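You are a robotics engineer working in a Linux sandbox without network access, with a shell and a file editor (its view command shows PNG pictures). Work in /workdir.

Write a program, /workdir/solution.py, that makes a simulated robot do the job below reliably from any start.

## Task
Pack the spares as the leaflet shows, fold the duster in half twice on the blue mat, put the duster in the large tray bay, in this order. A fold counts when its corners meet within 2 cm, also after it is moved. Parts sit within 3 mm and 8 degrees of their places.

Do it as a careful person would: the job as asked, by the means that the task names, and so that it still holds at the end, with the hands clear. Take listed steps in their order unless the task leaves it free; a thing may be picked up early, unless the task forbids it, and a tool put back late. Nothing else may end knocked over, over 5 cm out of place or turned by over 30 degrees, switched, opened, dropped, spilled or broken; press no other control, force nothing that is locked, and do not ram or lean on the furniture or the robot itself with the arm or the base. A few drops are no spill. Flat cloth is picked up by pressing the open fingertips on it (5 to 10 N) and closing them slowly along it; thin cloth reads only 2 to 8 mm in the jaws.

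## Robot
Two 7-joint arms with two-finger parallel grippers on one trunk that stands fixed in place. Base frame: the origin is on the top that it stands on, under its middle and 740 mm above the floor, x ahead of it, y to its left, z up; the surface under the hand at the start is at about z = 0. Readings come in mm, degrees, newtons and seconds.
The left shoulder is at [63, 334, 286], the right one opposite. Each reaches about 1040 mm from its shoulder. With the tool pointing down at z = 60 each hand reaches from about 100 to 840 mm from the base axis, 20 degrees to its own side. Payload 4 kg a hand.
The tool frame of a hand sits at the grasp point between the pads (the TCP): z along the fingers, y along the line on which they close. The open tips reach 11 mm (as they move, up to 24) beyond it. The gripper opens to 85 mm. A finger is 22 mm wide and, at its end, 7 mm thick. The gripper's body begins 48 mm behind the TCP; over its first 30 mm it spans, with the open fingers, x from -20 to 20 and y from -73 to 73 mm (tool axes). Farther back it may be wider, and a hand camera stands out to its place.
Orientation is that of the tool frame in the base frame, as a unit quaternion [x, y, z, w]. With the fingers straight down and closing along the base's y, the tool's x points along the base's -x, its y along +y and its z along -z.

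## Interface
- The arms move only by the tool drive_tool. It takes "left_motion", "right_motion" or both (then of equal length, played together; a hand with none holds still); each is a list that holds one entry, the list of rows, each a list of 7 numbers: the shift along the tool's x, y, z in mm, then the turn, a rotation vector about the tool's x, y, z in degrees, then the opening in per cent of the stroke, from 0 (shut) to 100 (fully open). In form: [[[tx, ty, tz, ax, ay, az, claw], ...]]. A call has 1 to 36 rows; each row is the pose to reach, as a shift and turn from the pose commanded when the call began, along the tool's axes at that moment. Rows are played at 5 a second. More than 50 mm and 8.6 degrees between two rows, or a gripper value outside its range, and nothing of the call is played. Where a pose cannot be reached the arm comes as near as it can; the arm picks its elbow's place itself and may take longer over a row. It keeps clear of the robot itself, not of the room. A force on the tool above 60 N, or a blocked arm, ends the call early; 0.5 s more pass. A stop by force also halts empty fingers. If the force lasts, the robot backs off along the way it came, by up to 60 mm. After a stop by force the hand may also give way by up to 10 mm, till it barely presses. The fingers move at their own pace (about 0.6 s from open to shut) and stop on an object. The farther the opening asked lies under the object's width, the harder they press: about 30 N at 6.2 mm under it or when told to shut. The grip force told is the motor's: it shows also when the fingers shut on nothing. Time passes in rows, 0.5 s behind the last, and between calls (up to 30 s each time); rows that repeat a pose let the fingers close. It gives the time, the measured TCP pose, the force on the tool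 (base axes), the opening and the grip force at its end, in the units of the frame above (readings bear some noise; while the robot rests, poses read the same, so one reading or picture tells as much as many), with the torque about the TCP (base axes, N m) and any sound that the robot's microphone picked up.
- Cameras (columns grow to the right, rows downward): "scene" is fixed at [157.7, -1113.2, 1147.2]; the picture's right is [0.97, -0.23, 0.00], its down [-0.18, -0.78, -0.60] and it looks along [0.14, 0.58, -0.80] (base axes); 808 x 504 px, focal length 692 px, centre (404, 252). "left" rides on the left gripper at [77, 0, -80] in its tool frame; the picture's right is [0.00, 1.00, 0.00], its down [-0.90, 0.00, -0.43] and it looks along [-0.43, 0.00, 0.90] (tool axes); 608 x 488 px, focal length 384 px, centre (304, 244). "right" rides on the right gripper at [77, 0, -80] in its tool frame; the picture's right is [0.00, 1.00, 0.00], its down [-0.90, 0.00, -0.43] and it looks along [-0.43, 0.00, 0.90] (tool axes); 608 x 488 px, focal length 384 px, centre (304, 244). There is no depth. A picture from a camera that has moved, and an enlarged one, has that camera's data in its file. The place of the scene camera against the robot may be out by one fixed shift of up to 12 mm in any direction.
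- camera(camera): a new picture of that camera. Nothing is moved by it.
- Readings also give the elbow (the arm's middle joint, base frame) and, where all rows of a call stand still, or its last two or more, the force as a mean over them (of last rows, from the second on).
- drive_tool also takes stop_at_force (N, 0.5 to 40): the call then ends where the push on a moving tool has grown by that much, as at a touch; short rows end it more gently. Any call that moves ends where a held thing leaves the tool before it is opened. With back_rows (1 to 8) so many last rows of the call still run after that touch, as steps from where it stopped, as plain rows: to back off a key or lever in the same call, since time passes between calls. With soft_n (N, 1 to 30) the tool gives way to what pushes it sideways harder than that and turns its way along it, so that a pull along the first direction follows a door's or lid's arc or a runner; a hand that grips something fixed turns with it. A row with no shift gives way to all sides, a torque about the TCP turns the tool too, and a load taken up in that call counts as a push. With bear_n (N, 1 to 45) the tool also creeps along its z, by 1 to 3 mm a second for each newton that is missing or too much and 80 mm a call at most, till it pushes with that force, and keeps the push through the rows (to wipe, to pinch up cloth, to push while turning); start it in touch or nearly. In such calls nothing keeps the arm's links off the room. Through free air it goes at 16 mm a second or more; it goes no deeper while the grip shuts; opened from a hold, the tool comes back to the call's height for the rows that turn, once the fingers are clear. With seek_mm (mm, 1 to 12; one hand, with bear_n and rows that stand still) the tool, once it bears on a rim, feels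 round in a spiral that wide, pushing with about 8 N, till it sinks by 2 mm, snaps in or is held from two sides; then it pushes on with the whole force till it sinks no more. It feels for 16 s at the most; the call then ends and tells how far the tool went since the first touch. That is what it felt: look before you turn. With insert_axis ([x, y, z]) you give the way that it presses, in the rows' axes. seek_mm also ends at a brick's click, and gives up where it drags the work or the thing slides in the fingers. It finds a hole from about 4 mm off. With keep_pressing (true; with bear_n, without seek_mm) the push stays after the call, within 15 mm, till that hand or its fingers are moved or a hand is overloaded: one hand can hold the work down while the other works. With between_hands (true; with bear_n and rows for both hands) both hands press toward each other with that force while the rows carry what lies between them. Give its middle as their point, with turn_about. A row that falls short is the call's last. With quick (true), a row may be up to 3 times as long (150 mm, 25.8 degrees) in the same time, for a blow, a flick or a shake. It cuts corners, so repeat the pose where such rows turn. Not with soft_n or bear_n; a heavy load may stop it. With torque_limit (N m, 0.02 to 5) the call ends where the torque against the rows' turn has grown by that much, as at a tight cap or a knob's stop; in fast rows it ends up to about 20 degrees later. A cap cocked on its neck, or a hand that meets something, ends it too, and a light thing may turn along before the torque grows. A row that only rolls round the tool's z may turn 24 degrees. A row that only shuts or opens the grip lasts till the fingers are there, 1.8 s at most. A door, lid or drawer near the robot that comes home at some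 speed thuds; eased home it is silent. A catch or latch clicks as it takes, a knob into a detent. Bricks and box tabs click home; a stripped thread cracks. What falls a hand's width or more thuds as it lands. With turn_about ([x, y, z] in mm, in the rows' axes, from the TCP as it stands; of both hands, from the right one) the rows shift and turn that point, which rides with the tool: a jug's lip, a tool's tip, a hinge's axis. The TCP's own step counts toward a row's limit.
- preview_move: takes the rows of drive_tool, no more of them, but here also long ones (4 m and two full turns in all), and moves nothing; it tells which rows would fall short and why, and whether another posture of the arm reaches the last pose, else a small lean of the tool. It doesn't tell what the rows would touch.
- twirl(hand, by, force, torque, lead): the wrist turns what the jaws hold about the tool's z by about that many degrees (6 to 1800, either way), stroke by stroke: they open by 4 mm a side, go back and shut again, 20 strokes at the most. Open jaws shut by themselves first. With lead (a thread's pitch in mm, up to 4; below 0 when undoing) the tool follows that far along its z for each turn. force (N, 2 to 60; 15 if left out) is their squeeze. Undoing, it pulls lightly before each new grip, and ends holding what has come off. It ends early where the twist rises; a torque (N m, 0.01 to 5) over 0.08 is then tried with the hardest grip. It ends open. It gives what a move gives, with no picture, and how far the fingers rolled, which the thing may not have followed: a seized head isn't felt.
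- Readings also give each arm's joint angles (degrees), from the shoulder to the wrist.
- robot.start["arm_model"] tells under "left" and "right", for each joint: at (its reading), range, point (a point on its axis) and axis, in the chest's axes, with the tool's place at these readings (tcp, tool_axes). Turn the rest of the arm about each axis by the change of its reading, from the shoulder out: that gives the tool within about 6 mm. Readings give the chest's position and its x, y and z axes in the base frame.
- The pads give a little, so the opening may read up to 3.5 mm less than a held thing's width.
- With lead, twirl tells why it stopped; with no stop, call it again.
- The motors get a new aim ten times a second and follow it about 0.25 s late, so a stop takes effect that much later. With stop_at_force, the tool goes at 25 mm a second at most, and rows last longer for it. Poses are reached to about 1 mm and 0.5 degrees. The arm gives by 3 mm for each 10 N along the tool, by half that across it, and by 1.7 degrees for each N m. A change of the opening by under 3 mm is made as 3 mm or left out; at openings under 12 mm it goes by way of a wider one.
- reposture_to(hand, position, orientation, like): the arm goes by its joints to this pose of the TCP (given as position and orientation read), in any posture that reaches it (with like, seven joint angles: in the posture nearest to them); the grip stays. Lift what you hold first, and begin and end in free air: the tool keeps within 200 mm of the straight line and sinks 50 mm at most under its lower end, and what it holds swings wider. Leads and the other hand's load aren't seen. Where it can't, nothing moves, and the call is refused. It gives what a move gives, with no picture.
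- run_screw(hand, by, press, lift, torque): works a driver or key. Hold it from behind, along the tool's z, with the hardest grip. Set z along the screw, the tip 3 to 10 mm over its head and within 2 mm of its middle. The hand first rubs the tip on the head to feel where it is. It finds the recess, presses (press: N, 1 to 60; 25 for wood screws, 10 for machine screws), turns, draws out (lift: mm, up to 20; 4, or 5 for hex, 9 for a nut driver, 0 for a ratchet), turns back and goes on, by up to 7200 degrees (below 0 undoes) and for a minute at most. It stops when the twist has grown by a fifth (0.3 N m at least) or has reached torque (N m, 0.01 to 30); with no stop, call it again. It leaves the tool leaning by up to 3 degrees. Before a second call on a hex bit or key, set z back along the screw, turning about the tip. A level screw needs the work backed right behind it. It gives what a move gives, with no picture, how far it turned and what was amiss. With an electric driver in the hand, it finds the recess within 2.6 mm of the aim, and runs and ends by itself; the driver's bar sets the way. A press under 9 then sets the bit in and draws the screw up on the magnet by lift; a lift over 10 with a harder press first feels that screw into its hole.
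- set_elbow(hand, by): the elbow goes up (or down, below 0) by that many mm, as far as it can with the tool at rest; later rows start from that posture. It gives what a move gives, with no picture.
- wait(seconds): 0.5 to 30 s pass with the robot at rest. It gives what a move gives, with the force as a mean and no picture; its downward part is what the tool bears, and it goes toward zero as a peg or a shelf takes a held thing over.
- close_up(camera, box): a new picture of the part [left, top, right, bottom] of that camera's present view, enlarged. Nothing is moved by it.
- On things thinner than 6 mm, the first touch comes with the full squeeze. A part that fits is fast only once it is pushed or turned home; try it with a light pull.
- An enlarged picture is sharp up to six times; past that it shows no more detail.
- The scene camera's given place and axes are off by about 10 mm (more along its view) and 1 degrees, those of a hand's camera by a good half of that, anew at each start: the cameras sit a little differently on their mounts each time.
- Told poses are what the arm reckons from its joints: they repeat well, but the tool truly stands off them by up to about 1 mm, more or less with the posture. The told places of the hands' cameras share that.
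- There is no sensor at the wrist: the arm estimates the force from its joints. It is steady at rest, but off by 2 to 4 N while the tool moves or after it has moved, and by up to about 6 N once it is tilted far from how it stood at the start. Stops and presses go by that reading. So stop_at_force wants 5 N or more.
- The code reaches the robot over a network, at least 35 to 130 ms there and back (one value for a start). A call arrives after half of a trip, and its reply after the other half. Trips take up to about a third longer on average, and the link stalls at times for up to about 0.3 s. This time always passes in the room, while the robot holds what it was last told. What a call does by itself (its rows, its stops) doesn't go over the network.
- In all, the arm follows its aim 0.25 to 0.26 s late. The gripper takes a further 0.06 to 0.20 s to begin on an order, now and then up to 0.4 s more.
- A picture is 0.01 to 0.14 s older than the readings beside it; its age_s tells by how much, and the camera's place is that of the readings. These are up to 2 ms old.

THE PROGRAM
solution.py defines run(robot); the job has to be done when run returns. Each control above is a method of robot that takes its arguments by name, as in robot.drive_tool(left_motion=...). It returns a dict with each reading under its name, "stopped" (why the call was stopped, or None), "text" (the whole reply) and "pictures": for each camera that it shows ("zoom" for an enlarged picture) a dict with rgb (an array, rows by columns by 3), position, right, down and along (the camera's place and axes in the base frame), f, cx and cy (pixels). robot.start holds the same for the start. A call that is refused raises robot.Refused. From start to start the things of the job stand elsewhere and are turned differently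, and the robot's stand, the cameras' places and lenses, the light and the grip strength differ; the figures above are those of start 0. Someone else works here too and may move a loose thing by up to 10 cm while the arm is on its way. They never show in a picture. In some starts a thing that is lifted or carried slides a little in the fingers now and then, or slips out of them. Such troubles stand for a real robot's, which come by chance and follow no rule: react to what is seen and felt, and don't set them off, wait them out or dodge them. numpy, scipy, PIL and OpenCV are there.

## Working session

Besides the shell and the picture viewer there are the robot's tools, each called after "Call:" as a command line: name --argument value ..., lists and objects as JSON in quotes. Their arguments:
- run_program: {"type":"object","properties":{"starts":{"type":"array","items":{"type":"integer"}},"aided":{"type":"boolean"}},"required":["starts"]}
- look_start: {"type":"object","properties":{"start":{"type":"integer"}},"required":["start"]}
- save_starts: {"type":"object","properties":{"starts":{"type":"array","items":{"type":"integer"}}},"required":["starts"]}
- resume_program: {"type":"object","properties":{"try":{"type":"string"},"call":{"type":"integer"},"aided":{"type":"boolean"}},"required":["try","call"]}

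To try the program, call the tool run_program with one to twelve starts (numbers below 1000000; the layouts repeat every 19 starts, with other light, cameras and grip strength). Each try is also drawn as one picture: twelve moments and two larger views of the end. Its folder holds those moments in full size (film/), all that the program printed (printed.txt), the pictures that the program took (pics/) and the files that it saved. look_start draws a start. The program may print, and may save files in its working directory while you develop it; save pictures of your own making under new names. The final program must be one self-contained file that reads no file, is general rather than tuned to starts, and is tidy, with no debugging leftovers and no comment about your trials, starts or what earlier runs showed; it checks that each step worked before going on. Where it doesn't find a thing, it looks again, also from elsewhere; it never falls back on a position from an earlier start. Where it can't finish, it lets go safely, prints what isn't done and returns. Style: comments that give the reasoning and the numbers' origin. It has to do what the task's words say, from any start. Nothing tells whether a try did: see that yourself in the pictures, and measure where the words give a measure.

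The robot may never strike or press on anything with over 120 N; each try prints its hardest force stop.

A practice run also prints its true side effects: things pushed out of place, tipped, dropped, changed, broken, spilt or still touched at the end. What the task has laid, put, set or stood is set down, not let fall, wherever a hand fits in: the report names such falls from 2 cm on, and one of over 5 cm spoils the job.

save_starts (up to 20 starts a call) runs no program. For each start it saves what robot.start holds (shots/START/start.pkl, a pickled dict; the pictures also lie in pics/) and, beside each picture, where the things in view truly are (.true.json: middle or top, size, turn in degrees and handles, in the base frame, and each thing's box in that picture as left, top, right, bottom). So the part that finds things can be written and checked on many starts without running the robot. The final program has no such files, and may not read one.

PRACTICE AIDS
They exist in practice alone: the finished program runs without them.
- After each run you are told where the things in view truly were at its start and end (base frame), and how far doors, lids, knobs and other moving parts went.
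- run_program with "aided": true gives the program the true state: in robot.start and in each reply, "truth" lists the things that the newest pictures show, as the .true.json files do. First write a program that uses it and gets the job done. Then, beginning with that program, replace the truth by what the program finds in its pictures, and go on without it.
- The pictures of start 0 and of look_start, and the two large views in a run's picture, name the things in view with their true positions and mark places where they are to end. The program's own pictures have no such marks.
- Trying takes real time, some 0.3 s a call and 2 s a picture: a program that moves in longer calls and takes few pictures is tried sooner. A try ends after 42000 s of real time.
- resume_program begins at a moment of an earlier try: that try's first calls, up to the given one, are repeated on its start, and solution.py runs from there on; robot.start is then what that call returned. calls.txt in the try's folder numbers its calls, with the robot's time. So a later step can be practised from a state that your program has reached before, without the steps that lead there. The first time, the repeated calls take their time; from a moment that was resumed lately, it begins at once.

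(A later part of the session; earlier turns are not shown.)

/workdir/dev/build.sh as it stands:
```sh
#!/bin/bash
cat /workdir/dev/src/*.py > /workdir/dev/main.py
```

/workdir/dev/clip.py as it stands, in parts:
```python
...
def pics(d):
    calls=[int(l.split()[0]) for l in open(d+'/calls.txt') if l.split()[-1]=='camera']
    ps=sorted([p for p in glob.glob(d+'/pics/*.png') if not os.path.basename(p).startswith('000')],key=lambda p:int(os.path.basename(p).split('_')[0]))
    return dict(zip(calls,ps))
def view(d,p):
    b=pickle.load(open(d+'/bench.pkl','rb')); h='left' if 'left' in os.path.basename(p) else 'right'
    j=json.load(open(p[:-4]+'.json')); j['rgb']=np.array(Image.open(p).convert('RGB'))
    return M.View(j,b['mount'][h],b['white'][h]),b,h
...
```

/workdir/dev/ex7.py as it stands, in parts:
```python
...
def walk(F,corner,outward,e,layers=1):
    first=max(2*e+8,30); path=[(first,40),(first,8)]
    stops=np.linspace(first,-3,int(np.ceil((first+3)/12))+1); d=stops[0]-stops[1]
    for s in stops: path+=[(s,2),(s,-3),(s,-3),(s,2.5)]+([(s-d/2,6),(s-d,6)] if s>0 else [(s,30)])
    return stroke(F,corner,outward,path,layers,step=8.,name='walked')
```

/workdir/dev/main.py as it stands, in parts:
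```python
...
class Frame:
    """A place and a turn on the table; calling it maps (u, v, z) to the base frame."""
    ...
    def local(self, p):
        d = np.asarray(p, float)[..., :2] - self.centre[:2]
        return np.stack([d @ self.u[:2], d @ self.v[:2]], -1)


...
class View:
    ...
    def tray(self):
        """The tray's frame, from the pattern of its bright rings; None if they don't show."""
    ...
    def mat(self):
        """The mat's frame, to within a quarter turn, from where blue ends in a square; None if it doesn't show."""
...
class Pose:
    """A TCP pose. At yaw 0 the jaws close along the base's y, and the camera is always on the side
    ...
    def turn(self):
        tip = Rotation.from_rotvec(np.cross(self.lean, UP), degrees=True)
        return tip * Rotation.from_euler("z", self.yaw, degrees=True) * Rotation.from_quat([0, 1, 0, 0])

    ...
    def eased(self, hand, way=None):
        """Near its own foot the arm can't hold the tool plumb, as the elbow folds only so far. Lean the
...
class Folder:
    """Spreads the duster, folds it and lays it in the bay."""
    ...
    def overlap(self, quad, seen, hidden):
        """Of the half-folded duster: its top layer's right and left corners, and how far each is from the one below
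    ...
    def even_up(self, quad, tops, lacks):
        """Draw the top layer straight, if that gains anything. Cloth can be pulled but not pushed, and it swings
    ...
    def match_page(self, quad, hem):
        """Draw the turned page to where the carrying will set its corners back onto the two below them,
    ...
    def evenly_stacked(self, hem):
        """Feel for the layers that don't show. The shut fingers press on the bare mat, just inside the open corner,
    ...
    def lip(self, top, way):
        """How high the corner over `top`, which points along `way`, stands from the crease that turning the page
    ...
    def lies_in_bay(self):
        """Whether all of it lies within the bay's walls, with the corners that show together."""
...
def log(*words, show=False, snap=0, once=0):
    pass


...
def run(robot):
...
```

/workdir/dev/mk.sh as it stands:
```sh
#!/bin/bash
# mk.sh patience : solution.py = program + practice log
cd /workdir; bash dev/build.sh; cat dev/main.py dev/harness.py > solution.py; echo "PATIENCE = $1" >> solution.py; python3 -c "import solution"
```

```bash
cd /workdir && cat > dev/final.py <<'EOF'
"""final.py [patience]: solution.py = the program without its practice log"""
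import ast, re, subprocess, sys
subprocess.run(["bash", "/workdir/dev/build.sh"])
src = open("/workdir/dev/main.py").read()
lines = src.split("\n")
drop = set()
is_log = lambda n: isinstance(n, ast.Expr) and isinstance(n.value, ast.Call) and getattr(n.value.func, "id", "") == "log"
for node in ast.walk(ast.parse(src)):
    if is_log(node):
        assert lines[node.lineno - 1].strip().startswith("log("), node.lineno
        drop |= set(range(node.lineno, node.end_lineno + 1))
    if isinstance(node, ast.FunctionDef) and node.name == "log":
        drop |= set(range(node.lineno, node.end_lineno + 3))
    if isinstance(node, ast.If) and all(map(is_log, node.body)):
        assert not node.orelse
        print("sole body:", lines[node.lineno - 1].strip())
        drop |= set(range(node.lineno, node.end_lineno + 1))
out = "\n".join(l for i, l in enumerate(lines, 1) if i not in drop)
if len(sys.argv) > 2:
    out = re.sub(r"PATIENCE = \d+\.0", f"PATIENCE = {sys.argv[2]}.0", out)
compile(out, "solution.py", "exec")
open(sys.argv[1], "w").write(out)
print(len(out.split("\n")), "lines; longest", max(map(len, out.split("\n"))))
EOF
python3 dev/final.py tmp/final.py; grep -n "log(" tmp/final.py; cat dev/src/e_pack.py
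```

```text
sole body: if not self.holds(width):
2051 lines; longest 145
146:        logs = np.log(cv2.GaussianBlur(self.rgb, (0, 0), 0.7) / np.float32(white) + 6)


# --------------------------------------------------------------------------- the spares

CARRY = 64.0   # height of a carried part's lowest point: the tallest thing on its way stands 50 high
# Places in the empty bay, clear of its label, where a fallen part is laid and then stood up.
LAY_AT, STAND_AT = (0.0, -115.0), (0.0, -15.0)


class Packer:
    """Puts the spares into their holders with the right hand."""

    def __init__(self, bench):
        self.bench, self.arms = bench, bench.arms
        self.loose = {}      # part -> (foot, turn of its label), while it is known to stand there
        self.last = {}       # part -> where it was last seen or held
        self.packed = []
        self.misses = 0      # grips that have failed in a row

    def pack_all(self):
        """Pack what isn't packed yet, until a look at each part shows it in its holder."""
        for _ in range(3):
            for spare in (s for s in SPARES if s not in self.packed):
                # A part that fell upside down among the holders needs five rounds.
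                if not any(self.pack(spare) for _ in range(12)):
                    raise Trouble(f"the {spare.name} could not be packed")
                self.packed.append(spare)
            if not (wrong := self.misplaced()):
                return
            self.packed = [s for s in SPARES if s not in wrong]
        raise Trouble(f"the {wrong[0].name} does not stay in its holder")

    def pack(self, spare):
        self.sight(spare)
        if spare not in self.loose:
            foot, turn, quality = self.at_seat(spare)
            if self.in_seat(spare, foot, turn, quality):
                return True
            if self.in_seat(spare, foot, None, quality):   # only turned: take it out and put it in again
                self.loose[spare] = foot, turn
            elif not self.recover(spare):
                return False
        load = self.pick(spare)
        self.misses = self.misses + 1 if load is None else 0
        return load is not None and self.seat(spare, *load) and self.sits(spare)

    # ---- finding

    def lookouts(self):
        tray = self.bench.tray
        for u, v, yaw in ((190, 20, 180), (0, 0, 180), (200, -110, 180), (190, 120, 90), (330, 0, 180), (-60, 90, 180)):
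            yield Pose.looking(tray(u, v), 400, tray.yaw + yaw, 8, gap=STROKE)

    def survey(self):
        """Look over the table round the tray, place by place, until all parts have been seen standing."""
        for pose in self.lookouts():
            view = self.bench.look("right", pose)
            for spare in (s for s in SPARES if s not in self.loose):
                spots = [at_height(view.hit(px.mean(axis=0), np.mean(spare.band)), 0) for px in view.spots(spare.colour)]
                fits = [view.part(spare, c, 8) for c in spots if np.any(abs(self.bench.tray.local(c)) > TRAY_HALF)]
                # The leaflet's drawings have the parts' colours too, but no wood round them.
                fits = [f for f in fits if f[2] > 0.55 and
                        view.plan(view.colour("wood"), Frame(f[0], 0), 0, spare.radius + 22, 2).mean() > 0.25]
                if fits:
                    self.loose[spare] = max(fits, key=lambda f: f[2])[:2]
            if len(self.loose) == len(SPARES):
                break
        log("survey", {s.name[:6]: c[0][:2].round().tolist() for s, c in self.loose.items()})

    def refit(self, view, spare):
        """Refit the tray's frame on the empty holders in view, so that it is exact at this part's."""
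        bench, z = self.bench, (TRAY_FLOOR + RING_TOP) / 2
        found = {s: view.hit(px, RING_TOP if s.boxy else z)
                 for _, s, px in bench.rings(view, 12, [s for s in SPARES if s not in self.packed])}
        anchors = sorted(found, key=lambda s: np.hypot(*np.subtract(s.seat, spare.seat)))
        for anchor in anchors:
            arms = [(found[s] - found[anchor], bench.tray(*s.seat) - bench.tray(*anchor.seat)) for s in anchors if s is not anchor]
            turns = [wrap(bearing(a) - bearing(b)) for a, b in arms if abs(np.hypot(*a[:2]) - np.hypot(*b[:2])) < 1.5]
            if turns or len(found) == 1:
                # One pair of holders gives the turn to a degree only, so the old turn counts as well.
                yaw = bench.tray.yaw + np.median(turns + [0.0])
                log("  refit", anchor.name, (found[anchor] - bench.tray(*anchor.seat))[:2], np.array(turns))
                bench.tray = Frame(found[anchor] - Frame((0, 0), yaw)(*anchor.seat), yaw)
                return True
        return False

    def unmoved(self, view, spare):
        """Whether one of the packed parts next to this part's holder shows where it should."""
        nearest = sorted(self.packed, key=lambda s: np.hypot(*np.subtract(s.seat, spare.seat)))
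        return any(self.sits(s, view) for s in nearest[:3])

    def sight(self, spare):
        """Measure the part's holder from right above it: the arm is then as it will be when it brings the part."""
        for _ in range(2):
            tray = self.bench.tray
            self.arms.lift(HOVER, "right")
            view = self.bench.look("right", Pose(tray(*spare.seat, HOVER), tray.yaw + 180))
            if self.refit(view, spare) or self.unmoved(view, spare):
                return
            log("  TRAY?", spare.name, show=True)
            self.bench.find_tray()

    def at_seat(self, spare, view=None):
        """Foot, turn and quality of the part by its holder; by default as seen from right above."""
        tray = self.bench.tray
        view = view or self.bench.look("right", Pose(tray(*spare.seat, HOVER), tray.yaw + 180))
        return view.part(spare, tray(*spare.seat, TRAY_FLOOR), 8, seated=True)

    def in_seat(self, spare, foot, turn, quality):
        tray = self.bench.tray
        log("  in seat", spare.name, (foot - tray(*spare.seat))[:2], turn, round(quality, 2))
        # One that stands on the rim shows 6 mm off from here. A label may be 8 degrees off; the fuse pack
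        # shows its turn badly in its white holder, but that leaves it no room to turn as much.
        return quality > 0.45 and np.linalg.norm(tray.local(foot) - spare.seat) < 3.2 and (
            turn is None or abs(wrap(turn - tray.yaw, 180)) < (20 if spare.boxy else 6.5))

    def sits(self, spare, view=None):
        return self.in_seat(spare, *self.at_seat(spare, view))

    def misplaced(self):
        """The parts that don't sit in their holders. With no holder empty, most of the parts tell where the tray is."""
        bench = self.bench
        for _ in range(2):
            bench.arms.lift(HOVER, "right")
            fits = {s: self.at_seat(s) for s in SPARES}
            feet = {s: foot for s, (foot, _, quality) in fits.items() if quality > 0.45}
            if len(feet) > len(SPARES) / 2:
                yaw = bench.tray.yaw + np.median([wrap(bearing(feet[a] - feet[b]) - bearing(bench.tray(*a.seat) - bench.tray(*b.seat)))
                                                  for a in feet for b in feet if a.seat[0] > b.seat[0]])
                bench.tray = Frame(np.median([foot - Frame((0, 0), yaw)(*s.seat) for s, foot in feet.items()], axis=0), yaw)
                break
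            bench.find_tray()
        wrong = [s for s in SPARES if not self.in_seat(s, *fits[s])]
        log(" MISPLACED", [s.name for s in wrong])
        return wrong

    def known(self, view, spare):
        """Mask of what may be mistaken for this part: its holder, the other parts, the bay's label."""
        tray, mask = self.bench.tray, np.zeros(view.light.shape, np.uint8)
        shapes = [(BAY_CENTRE, (94, 28), (TRAY_FLOOR,))]
        shapes += [(s.seat, np.array(s.size) + 11, (TRAY_FLOOR, RING_TOP)) for s in self.packed + [spare]]
        shapes += [(s.seat, np.array(s.size) + 3, (TRAY_FLOOR, TRAY_FLOOR + s.height)) for s in self.packed]
        shapes += [(tray.local(foot), np.array(s.size) + 4, (0, s.height)) for s, (foot, _) in self.loose.items()]
        if spare.colour == "black":   # the fingers, and the shade in the small rings
            mask[285:] = 1
            shapes += [(s.seat, s.size, (RING_TOP,)) for s in SPARES if s.radius < 12]
        for place, size, band in shapes:
            cv2.fillConvexPoly(mask, view.outline(tray(*place), size, band, tray.yaw).astype(np.int32), 1)
        return mask > 0

    def track_down(self, spare):
        """Foot and rotation of a part that may have fallen, rolled or been moved."""
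        bench, tray = self.bench, self.bench.tray
        yaw, tried = tray.yaw + 180, []

        def known(view):
            return self.known(view, spare)

        def floor(p):
            return TRAY_FLOOR * np.all(abs(tray.local(p)) < TRAY_HALF)

        def over(p, aside, slant, distance, gap):
            # The leaflet leans back from v = 200 on; below v = 215 the hand stays well clear of it.
            u, v = tray.local(p) + (-25, aside)
            return Pose.looking(tray(u, min(v, 215), 20), distance, yaw, slant, gap)

        first = [over(self.last[spare], 0, 15, 330, STROKE)] if spare in self.last else []
        for pose in first + list(self.lookouts()):
            view, guesses = bench.look("right", pose), []
            for colour in {c for c, _, _ in spare.bands if c == spare.colour or np.mean(spare.colours == c) > 0.45}:
                for px in view.spots(colour):
                    seeds = np.concatenate([view.hit(px, z) for z in (10, 20, 30, 40)])
                    u, v = tray.local(seeds.mean(axis=0))
                    if u > -160 and v < 260:   # not the duster, nor the leaflet's drawings
                        foot, turn, quality = fit_pose(spare, [view], known, colour, seeds, floor(seeds.mean(axis=0)), 5, 400)
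                        place = foot + turn.apply(spare.skin.mean(axis=0))
                        if quality > 0.25:
                            guesses.append((quality - np.hypot(*(place - self.last.get(spare, place))[:2]) / 500, place, colour, seeds))
            for _, place, colour, seeds in sorted(guesses, key=lambda g: -g[0])[:3]:
                if all(np.linalg.norm((place - p)[:2]) > 15 for p in tried):
                    tried.append(place)
                    # From three sides, each about 25 degrees off plumb, for its height and tilt.
                    views = [bench.look("right", over(place, aside, slant, 250, 0)) for aside, slant in ((100, 10), (0, 30), (-100, 10))]
                    foot, turn, quality = fit_pose(spare, views, known, colour, seeds, floor(place))
                    log("  FOUND", spare.name, tray.local(foot), foot[2], "axis", (10 * turn.apply(UP) @ np.array([tray.u, tray.v, UP]).T).round(), quality, show=True)
                    # It has to rest on something, and not be a patch of the leaflet's white paper.
                    body = foot + turn.apply(spare.skin)
                    paper = views[1].plan(views[1].colour("plain"), Frame(body.mean(axis=0), 0), body[:, 2].mean(), 50, 2)
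                    paper = paper[np.hypot(*np.mgrid[-25:26, -25:26]) > 17].mean()
                    log("   paper", paper, body[:, 2].min())
                    least = 0.2 if np.linalg.norm(tray.local(foot) - spare.seat) < 25 else 0.33   # its holder hides much of it
                    real = floor(place) or paper < 0.2 or (quality > 0.7 and not spare.boxy)
                    if quality > least and body[:, 2].min() < TRAY_RIM + 3 and real:
                        return foot, turn
        raise Trouble(f"the {spare.name} was not found")

    # ---- picking up

    def room(self, spare, place, yaw, gap, z):
        """How far the open fingers, with their tips at the height z, stay from what else stands there."""
        tray = self.bench.tray
        x, y = np.meshgrid(np.linspace(-11, 11, 7), np.outer((-1, 1), (0, 0.5, 1)))

        def fingers(top):   # 22 wide; 7 thick at the tip and a millimetre more for each 4 above it
            return tray.local(Frame(place, yaw)(x.ravel(), (np.sign(y + 1e-9 * np.repeat((-1, 1), 3)[:, None]) * gap / 2
                                                           + y * (7 + (top - z) / 4)).ravel()))

        things = [(s.seat, s.radius + s.play + RING_WALL, RING_TOP) for s in SPARES]
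        things += [(s.seat, s.radius, TRAY_FLOOR + s.height) for s in self.packed]
        things += [(tray.local(foot), s.radius, s.height) for s, (foot, _) in self.loose.items() if s is not spare]
        room = [np.linalg.norm(fingers(top) - c, axis=1).min() - r for c, r, top in things if top > z - 1]
        if z < TRAY_RIM + 1:
            p = fingers(TRAY_RIM)
            outside = np.max(abs(p) - TRAY_HALF, axis=1) + 1.5
            # The walls are 3 thick, and both fingers have to be on the same side of each.
            room += [max(d.min(), -d.max(), outside.min()) - 1.5 for d in (outside, p[:, 1] - DIVIDER)]
        return min(room + [8.0])

    @staticmethod
    def across(spare, turn, yaw):
        """Width of the standing part between jaws at this yaw."""
        return spare.size[0] if spare.boxy and abs(wrap(turn - yaw, 180)) > 45 else spare.size[1]

    def grip_yaw(self, spare, foot, turn):
        """The yaw that leaves the open fingers most room. The camera stays on the side off the leaflet,
        and a label lies along the fingers' width if it can, as there is most room so at the holder."""
        tray = self.bench.tray
        yaws = tray.yaw + np.arange(30, 211, 10)
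        if spare.boxy:
            yaws = [tray.yaw + 120 + wrap(turn + k - tray.yaw - 120, 180) for k in (0, 90)]
        return max(yaws, key=lambda yaw: self.room(spare, foot, yaw, self.across(spare, turn, yaw) + 12, foot[2] + spare.tips)
                   - (abs(yaw - tray.yaw - 180) / 60 if turn is None else abs(wrap(turn - yaw, 180)) / 20))

    def holds(self, width):
        return self.arms.gripping("right") and width - 6 < self.arms.width("right") < width + 4

    def squeeze(self, width):
        """Take a firm hold, but not the hardest: a weak gripper has to be asked for more. True if the part is held."""
        for under in (4, 8, 12):
            self.arms.jaws(2, right=width - under)
            log("  gripped", self.arms.width("right"), self.arms.now["right_grip_force"])
            if self.arms.now["right_grip_force"] > 12:
                break
        return self.holds(width)

    def pick(self, spare):
        """Grip a standing part. Gives its width, its label's turn in the jaws and the TCP's height over its foot."""
        arms = self.arms
        foot, turn = self.loose.pop(spare)
        yaw = self.grip_yaw(spare, foot, turn)
        self.last[spare] = foot
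        # Look from right above it, and again from half way down: it may have been moved meanwhile.
        for z, slack in ((HOVER, 8), (foot[2] + max(spare.height + 50, 100), 5)):
            view = self.bench.look("right", Pose(at_height(foot, z), yaw, gap=62))
            seen, turn, quality = view.part(spare, foot, 10, np.linalg.norm(self.bench.tray.local(foot) - spare.seat) < 4)
            log(" ", spare.name, "seen", seen - foot, turn, round(quality, 2), "yaw", round(yaw))
            if quality < 0.5 or np.linalg.norm(seen - foot) > slack:
                log("  MOVED", spare.name, z, quality, seen - foot, show=True)
                return None
            foot = seen
            if spare.boxy:
                yaw += wrap(turn - yaw, 90)
        width = self.across(spare, turn, yaw)
        grip = Pose(foot + (spare.tips + tip_length(width)) * UP, yaw, gap=width + 12)
        arms.settle("right", grip.but(place=foot + (spare.height + 30) * UP))
        if arms.go(5.0, right=grip, stop_at_force=7):
            if self.squeeze(width):
                return width, None if turn is None else turn - yaw, grip.place[2] - foot[2]
            arms.jaws(right=width + 12)
        log("  MISSED", spare.name, arms.now["stopped"], show=True)
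        return None

    # ---- putting in

    def carry(self, spare, width, *poses):
        """False if the part slips out on the way."""
        if not self.arms.go(25.0, right=list(poses)) and self.holds(width):
            log("  CARRY STOPPED", self.arms.now["stopped"], show=True)
            self.arms.lift(max(pose.place[2] for pose in poses), "right")
            self.arms.go(15.0, right=list(poses[-2:]))
        self.last[spare] = self.arms.aim["right"].place
        if not self.holds(width):
            log("  LOST", spare.name, self.bench.tray.local(self.last[spare]), show=True)
        return self.holds(width)

    def seat(self, spare, width, twist, stem):
        arms, bench = self.arms, self.bench
        picked, (u, v), high = arms.aim["right"], spare.seat, stem + CARRY
        # By way of the empty bay, where a part that slips does no harm and is easily picked up again.
        if not self.carry(spare, width, picked.but(place=at_height(picked.place, max(high, picked.place[2] + 25))),
                          Pose(bench.tray(u - 15, 0, high), bench.tray.yaw + 180)):
            return False
        view = bench.look("right")
        rings = bench.rings(view, 8, [s for s in SPARES if s not in self.packed])
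        if not any(np.linalg.norm(view.project(bench.tray(*s.seat, 12)) - px) < 10 for _, s, px in rings) and not self.unmoved(view, spare):
            log("  TRAY MOVED?", spare.name, show=True)
            self.sight(spare)
        tray = bench.tray
        # Jaws across the rows leave most room; a label has to lie along them, as in the leaflet.
        yaw = tray.yaw + (180 if twist is None else 135 + wrap(45 - twist, 180))
        above = Pose(tray(u, v, stem + RING_TOP + 8), yaw)
        if not self.carry(spare, width, arms.aim["right"].but(yaw=yaw), above.but(place=tray(u, v, high)), above):
            return False
        arms.settle("right", above)
        log("  above", arms.measured("right").place - above.place, arms.measured("right").yaw - yaw)

        def on_rim():   # the rim is 16 mm over the floor; the part may have slid down a little in the jaws
            return arms.measured("right").place[2] - stem - TRAY_FLOOR > 10

        arms.touch("right", RING_TOP - TRAY_FLOOR + 11, 6)
        short = arms.measured("right").place[2] - stem - TRAY_FLOOR
        log("  down", spare.name, short, arms.force("right"), show=abs(short) > 2.5)
        if on_rim() and self.holds(width):
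            arms.play({"right": [arms.aim["right"]] * 2}, bear_n=8, seek_mm=6)
            log("  seek", arms.measured("right").place[2] - stem - TRAY_FLOOR, show=True)
            if on_rim() and self.holds(width):   # it must have shifted in the jaws: grip it anew
                aside = Pose(tray(*STAND_AT, high), yaw)
                if self.carry(spare, width, above.but(place=tray(u, v, high)), aside):
                    self.set_down(spare, width, aside.but(place=tray(*STAND_AT, stem + TRAY_FLOOR)))
                return False
        arms.jaws(2, right=width + 7)
        arms.lift(HOVER, "right")
        return True

    def set_down(self, spare, width, pose):
        """Lower the part until it is felt to rest, near `pose`; let go and draw back along the fingers."""
        arms = self.arms
        if self.carry(spare, width, pose.shifted(15 * UP)):
            arms.touch("right", arms.aim["right"].place[2] - pose.place[2] + 14, 6)
            log("  set down", arms.measured("right").place[2] - pose.place[2], show=True)
            arms.jaws(3, right=width + 14)
            there = arms.aim["right"]
            back = there.shifted(there.turn.apply(-45 * UP) + 10 * UP)
            arms.go(20.0, right=[back, back.but(place=at_height(back.place, 130))])
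            arms.go(right=Pose(at_height(pose.place, HOVER), pose.yaw))

    # ---- a part that isn't standing where it stood

    def recover(self, spare):
        """Find the part anew. True if it stands upright; if not, it is brought one step nearer to that."""
        tray = self.bench.tray
        foot, turn = self.track_down(spare)
        axis = turn.apply(UP)
        body = foot + turn.apply(spare.skin)
        if spare.two_headed:
            # The spool may stand on either end. Of the fuse pack only the label tells the top; while that
            # is out of sight any side will do for it, as long as all quarter turns go the same way.
            up = tray.v if abs(axis[2]) < 0.9 else -UP if spare.boxy else UP
            if axis @ up < 0:
                foot, turn, axis = foot + spare.height * axis, turn * Rotation.from_euler("x", 180, degrees=True), -axis
        top = at_height(body.mean(axis=0), body[:, 2].max())
        upright = self.bench.look("right", Pose(at_height(top, HOVER), tray.yaw + 180)).printed(top) if spare.boxy else axis[2] > 0.9
        self.last[spare] = middle = body.mean(axis=0)
        if upright:
            floors = (TRAY_FLOOR, RING_TOP) if np.all(abs(tray.local(middle)) < TRAY_HALF) else (0.0,)
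            near = at_height(middle, min(floors, key=lambda z: abs(z - body[:, 2].min())))
            near, label, quality = self.bench.look("right", Pose(at_height(near, HOVER), tray.yaw + 180)).part(spare, near, 8)
            if quality > 0.5 and self.misses < 2:
                self.loose[spare] = near, label
                return True
        # The way that its top end points, or will point after a quarter turn.
        way = bearing(axis) if abs(axis[2]) < 0.9 else bearing(turn.apply([1, 0, 0])) if spare.boxy else tray.yaw + 90
        u, v = tray.local(middle) - LAY_AT
        ready = abs(u) < 65 and -25 < v < 120 and abs(wrap(way - tray.yaw - 90, 360 if abs(axis[2]) < 0.9 else 90)) < 35
        if ready and abs(axis[2]) > 0.9:
            way = tray.yaw + 90 + wrap(way - tray.yaw - 90, 90)
        self.turn_over(spare, foot, turn, way, ready and not upright and axis[2] < 0.5)
        return False

    def turn_over(self, spare, foot, turn, way, tip):
        """Take the part across its axis and lay it in the bay with `way` toward the holders; or, if it
        lies so already, `tip` it up by a quarter turn: the fingers lean 20 degrees one way to take it
        and 70 the other way to stand it, which keeps both the camera and the wrist off the tray."""
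        arms, tray = self.arms, self.bench.tray
        axis, body = turn.apply(UP), foot + turn.apply(spare.skin)
        if tip:   # it rests on the bay's floor, which is known better than the pictures give its height
            foot, body = (p + (TRAY_FLOOR - body[:, 2].min()) * UP for p in (foot, body))
        plans = []
        for along in (0,) if tip else (0, -5, 5, -10, 10):
            at = foot + (spare.tips + along) * axis
            for askew in (0,) if tip or spare.boxy else (0, -20, 20) if abs(axis[2]) < 0.9 else range(-90, 90, 30):
                yaw = 135 + wrap(way + askew + 180 - 135, 360 if tip else 180)
                x, y = Frame(at, yaw).local(body).T
                y = y[abs(x) < 12]
                place = at + heading(yaw + 90) * (y.max() + y.min()) / 2
                for z in (max(at[2] - 4, body[:, 2].min() + 5.5), RING_TOP + 1.5, TRAY_RIM + 1.5):
                    # Room for the fingers comes first, then a hold below the part's widest place.
                    merit = min(self.room(spare, place, yaw, np.ptp(y) + 6, z), 3) - abs(z - at[2] + 4) / 3
                    plans.append((merit - abs(along) / 8 - abs(askew) / 40 - 9 * (z < at[2] - 5), at_height(place, z), yaw, askew))
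        plans.sort(key=lambda plan: -plan[0])
        merit, tips, yaw, askew = plans[0 if tip else self.misses]   # another hold, if the best one keeps failing
        if (merit < -4 or self.misses > 2) and not tip and body[:, 2].min() < TRAY_FLOOR + 4:
            self.misses = 0
            return self.rake(spare, body, way)
        x, y = Frame(tips, yaw - askew).local(body).T
        width = np.ptp(y[abs(x) < 9])
        gap = width + 6 + abs(askew) / 3 + np.clip(2 * self.room(spare, tips, yaw, width + 8, tips[2]), 0, 8)
        grip = Pose.of_tips(tips, yaw, -20 * tip * heading(way), gap)
        log("  TIP" if tip else "  LAY", spare.name, merit, tray.local(tips), tips[2], yaw, width, gap, show=True)
        arms.go(right=grip.but(place=at_height(grip.place, HOVER)))
        arms.settle("right", grip.but(place=at_height(grip.place, 85)))
        if not arms.go(5.0, right=grip, stop_at_force=6):
            log("  blocked", arms.measured("right").place[2] - grip.place[2], show=True)
            arms.go(right=arms.aim["right"].shifted(1.5 * UP))
        if not self.squeeze(width):
            arms.jaws(right=gap)
            self.misses += 1
            return
        held, self.misses = arms.aim["right"], 0
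        if tip:
            end = Pose.of_tips(tray(*STAND_AT), tray.yaw + 270, 70 * tray.v, held.gap)
        else:
            end = Pose(tray(*LAY_AT), yaw + wrap(tray.yaw + 90 - way - askew + yaw - 135) + 135 - yaw, gap=held.gap)
        swing = end.turn * held.turn.inv()
        end.place[2] = TRAY_FLOOR - swing.apply(body - held.place)[:, 2].min()
        high = held.place[2] + CARRY - body[:, 2].min()
        if self.carry(spare, width, held.but(place=at_height(held.place, high)), end.but(place=at_height(end.place, high))):
            self.set_down(spare, width, end)

    def rake(self, spare, body, way):
        """No finger fits beside the lying part: press on it and draw it along its axis, to where there is most room."""
        arms, yaw = self.arms, 135 + wrap(way - 135, 180)
        top = Pose.of_tips(at_height(body.mean(axis=0), body[:, 2].max()), yaw, 0 * UP, 0.0)
        shift = max((35 * heading(way + k) for k in (0, 180, 30, 150, 210, 330)), key=lambda d: sum(
            self.room(spare, top.place + t * d, yaw, gap, TRAY_FLOOR) for t in (0.5, 1, 1.5) for gap in (0, spare.size[1] + 6)))
        log("  RAKE", spare.name, shift, show=True)
        arms.go(right=[top.but(place=at_height(top.place, HOVER)), top.shifted(35 * UP)])
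        if arms.touch("right", 41):
            arms.go(4.0, right=arms.aim["right"].shifted(shift), bear_n=4)
        arms.lift(HOVER, "right")
```

```bash
cd /workdir && cat > /tmp/t2.py <<'EOF'
import sys,glob; sys.path.insert(0,'/workdir/dev')
from clip import *
import types
M.log=lambda *w,**k: print('   ',*w)
np.set_printoptions(precision=1,suppress=True)
for s in (44,48,54):
    d=f'/workdir/runs/198_start{s}'; m=pics(d); ks=[k for k in m if 'right' in m[k]][-3:]
    ks=[k for k in ks if k>max(m)-12]
    v,b,h=view(d,m[ks[0]]); v2,_,_=view(d,m[ks[-1]])
    B=types.SimpleNamespace(arms=types.SimpleNamespace(now={}),mat=M.Frame(*b['mat']),tray=M.Frame(*b['tray']),park=lambda h:None)
    q=[v,v2,v]
    def look(h,p):
        e=p.eased(h); print('  look',B.tray.local(p.place),p.place,round(p.yaw),p.lean,e.lean,'cam',B.tray.local(p.place+p.turn.apply(M.CAMERA_AT)),(p.place+p.turn.apply(M.CAMERA_AT))[2]); return q.pop(0)
    B.look=look
    F=M.Folder(B); print(s,B.tray.yaw,B.mat.yaw,F.lies_in_bay())
hem=M.Frame(B.mat(-105,157),B.mat.yaw); quad=np.array([B.mat(170,157,5),B.mat(-107,160,5),B.mat(-107,20,5),B.mat(170,20,5)])
for t,o in (((-24,2),(-25,1)),((4,-8),(0,0)),((-10,2),(-10,6))):
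    F.corner=lambda *a:(hem(*t),hem(*o)); F.draw=lambda s,w,l:None; F.sweep_out=lambda *a:print('sweep',a)
    print(t,o,F.match_page(quad,hem))
seen,hid={},{}
for c in ({0:((131,154),(177,133)),1:((-104,152),(-105,152))},{0:((174,143),(178,135)),1:((-85,176),(-83,177))}):
    F.corner=lambda h,q,k:tuple(B.mat(*p) for p in c[k]); t,l=F.overlap(quad,seen,hid); print(l, F.even_up(quad,t,l))
class A:
    aim={'left':M.Pose((200,50,200),270,gap=0.0)}
    def go(s,**k): print([ (np.round(B.mat.local(p.place)),round(p.place[2],1),round(p.yaw),p.gap) for p in k['left']][1::3])
    def measured(s,h): return s.aim[h]
    def force(s,h): return 0
    def lift(s,*a): pass
F.arms=A(); print(F.evenly_stacked(hem))
EOF
python3 /tmp/t2.py
```

```text
  look [-57.9 -63.7] [ 303.4 -443.   235.2] 135 [ 8.8 -8.8  0. ] [ 8.8 -8.8  0. ] cam [ -0. -64.] 330.0000000000001
     measure [122.7 132.3 133.5 147.7] [ 2.1  7.6  5.  11.8] 13.290158382462144 True
  look [-22.7 -37.6] [ 346.7 -449.1  129.3] 225 [4.6 4.6 0. ] [4.6 4.6 0. ] cam [-22.3  29.9] 217.46927238784292
      corner 1 [285.   -1.2] [285.7  -9.3] [291.1  -5.6]
  look [ 68.9 -34.2] [ 414.2 -511.2  135.1] 120 [-13.2  23.   -0. ] [-13.2  23.    0. ] cam [169.7 -61.9] 172.3852130911843
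     APART right 6.595011265128315 8.162819470107179 7.581902844079741 -21.248469876742917
44 -44.69640720616829 -45.02216402656115 True
  look [-57.9 -64.3] [ 266.8 -407.1  235.2] 135 [ 8.8 -8.8  0. ] [ 8.8 -8.8  0. ] cam [  0. -64.] 330.00000000000006
     measure [131.6 144.9 136.1 138.1] [2.  4.1 8.2 0.9] 6.381220359543805 False
  look [ -5.2 -36.1] [ 323.9 -424.7  129.3] 225 [4.6 4.6 0. ] [4.6 4.6 0. ] cam [-5.6 31.4] 217.46927238784286
      corner 1 [303.3   2.9] [305.1  -3.6] [308.8   3.3]
  look [ 89.9 -29.1] [ 395.7 -487.4  135.1] 120 [-13.2  23.   -0. ] [-13.2  23.    0. ] cam [191.1 -55.6] 172.3852130911843
     APART right 7.8724394625781775 6.792394990769073 24.949341828262057 -9.088163078037809
48 -45.353595142805396 -45.02328250242763 False
  look [-57.9 -63.5] [ 267.3 -406.7  235.2] 135 [ 8.8 -8.8  0. ] [ 8.8 -8.8  0. ] cam [ -0. -64.] 330.00000000000006
     measure [128.1 146.6 134.3 134.9] [5.4 5.3 7.1 3.5] 10.42250714673067 False
  look [-14.5 -28.7] [ 322.6 -412.3  129.3] 225 [4.6 4.6 0. ] [4.6 4.6 0. ] cam [-14.   38.7] 217.46927238784286
      corner 1 [299.9  13.3] [306.    4.8] [298.6   8.9]
  look [ 87.1 -24.2] [ 398.3 -480.3  135.1] 120 [-13.3  22.9  -0. ] [-13.3  22.9   0. ] cam [188.  -52.1] 172.38521309118434
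     APART right 8.42565883896132 10.439353294001522 17.697740736439304 -9.122761251238401
54 -44.49582514893055 -44.944299990752455 False
      drawn [13.  0.]
      drawn [13.  0.]
     APART left 15.132745950421548 20.524375751773785
(-24, 2) (-25, 1) False
      drawn [-12.   8.]
      drawn [-12.   8.]
     APART left 15.264337522473749 4.5
(4, -8) (0, 0) False
     APART left 2.236067977499796 8.139410298049855
(-10, 2) (-10, 6) True
      evened 0 [21.  -2.1]
[[ 46.2 -20.5]
 [ 32.4  -0. ]] True
[[  3.1 -10. ]
 [ 13.6 -24.2]] False
[(array([-155.,  147.]), np.float64(62.0), 180, 0.0), (array([-155.,  147.]), np.float64(28.0), 180, 0.0), (array([-155.,  147.]), np.float64(23.0), 180, 0.0)]
[(array([-101.,  153.]), np.float64(65.4), 180, 0.0), (array([-101.,  153.]), np.float64(31.4), 180, 0.0), (array([-101.,  153.]), np.float64(26.4), 180, 0.0)]
[(array([-84., 136.]), np.float64(65.4), 180, 0.0), (array([-84., 136.]), np.float64(31.4), 180, 0.0), (array([-84., 136.]), np.float64(26.4), 180, 0.0)]
      felt [-105.  157.] 0.0 0.0
False
```

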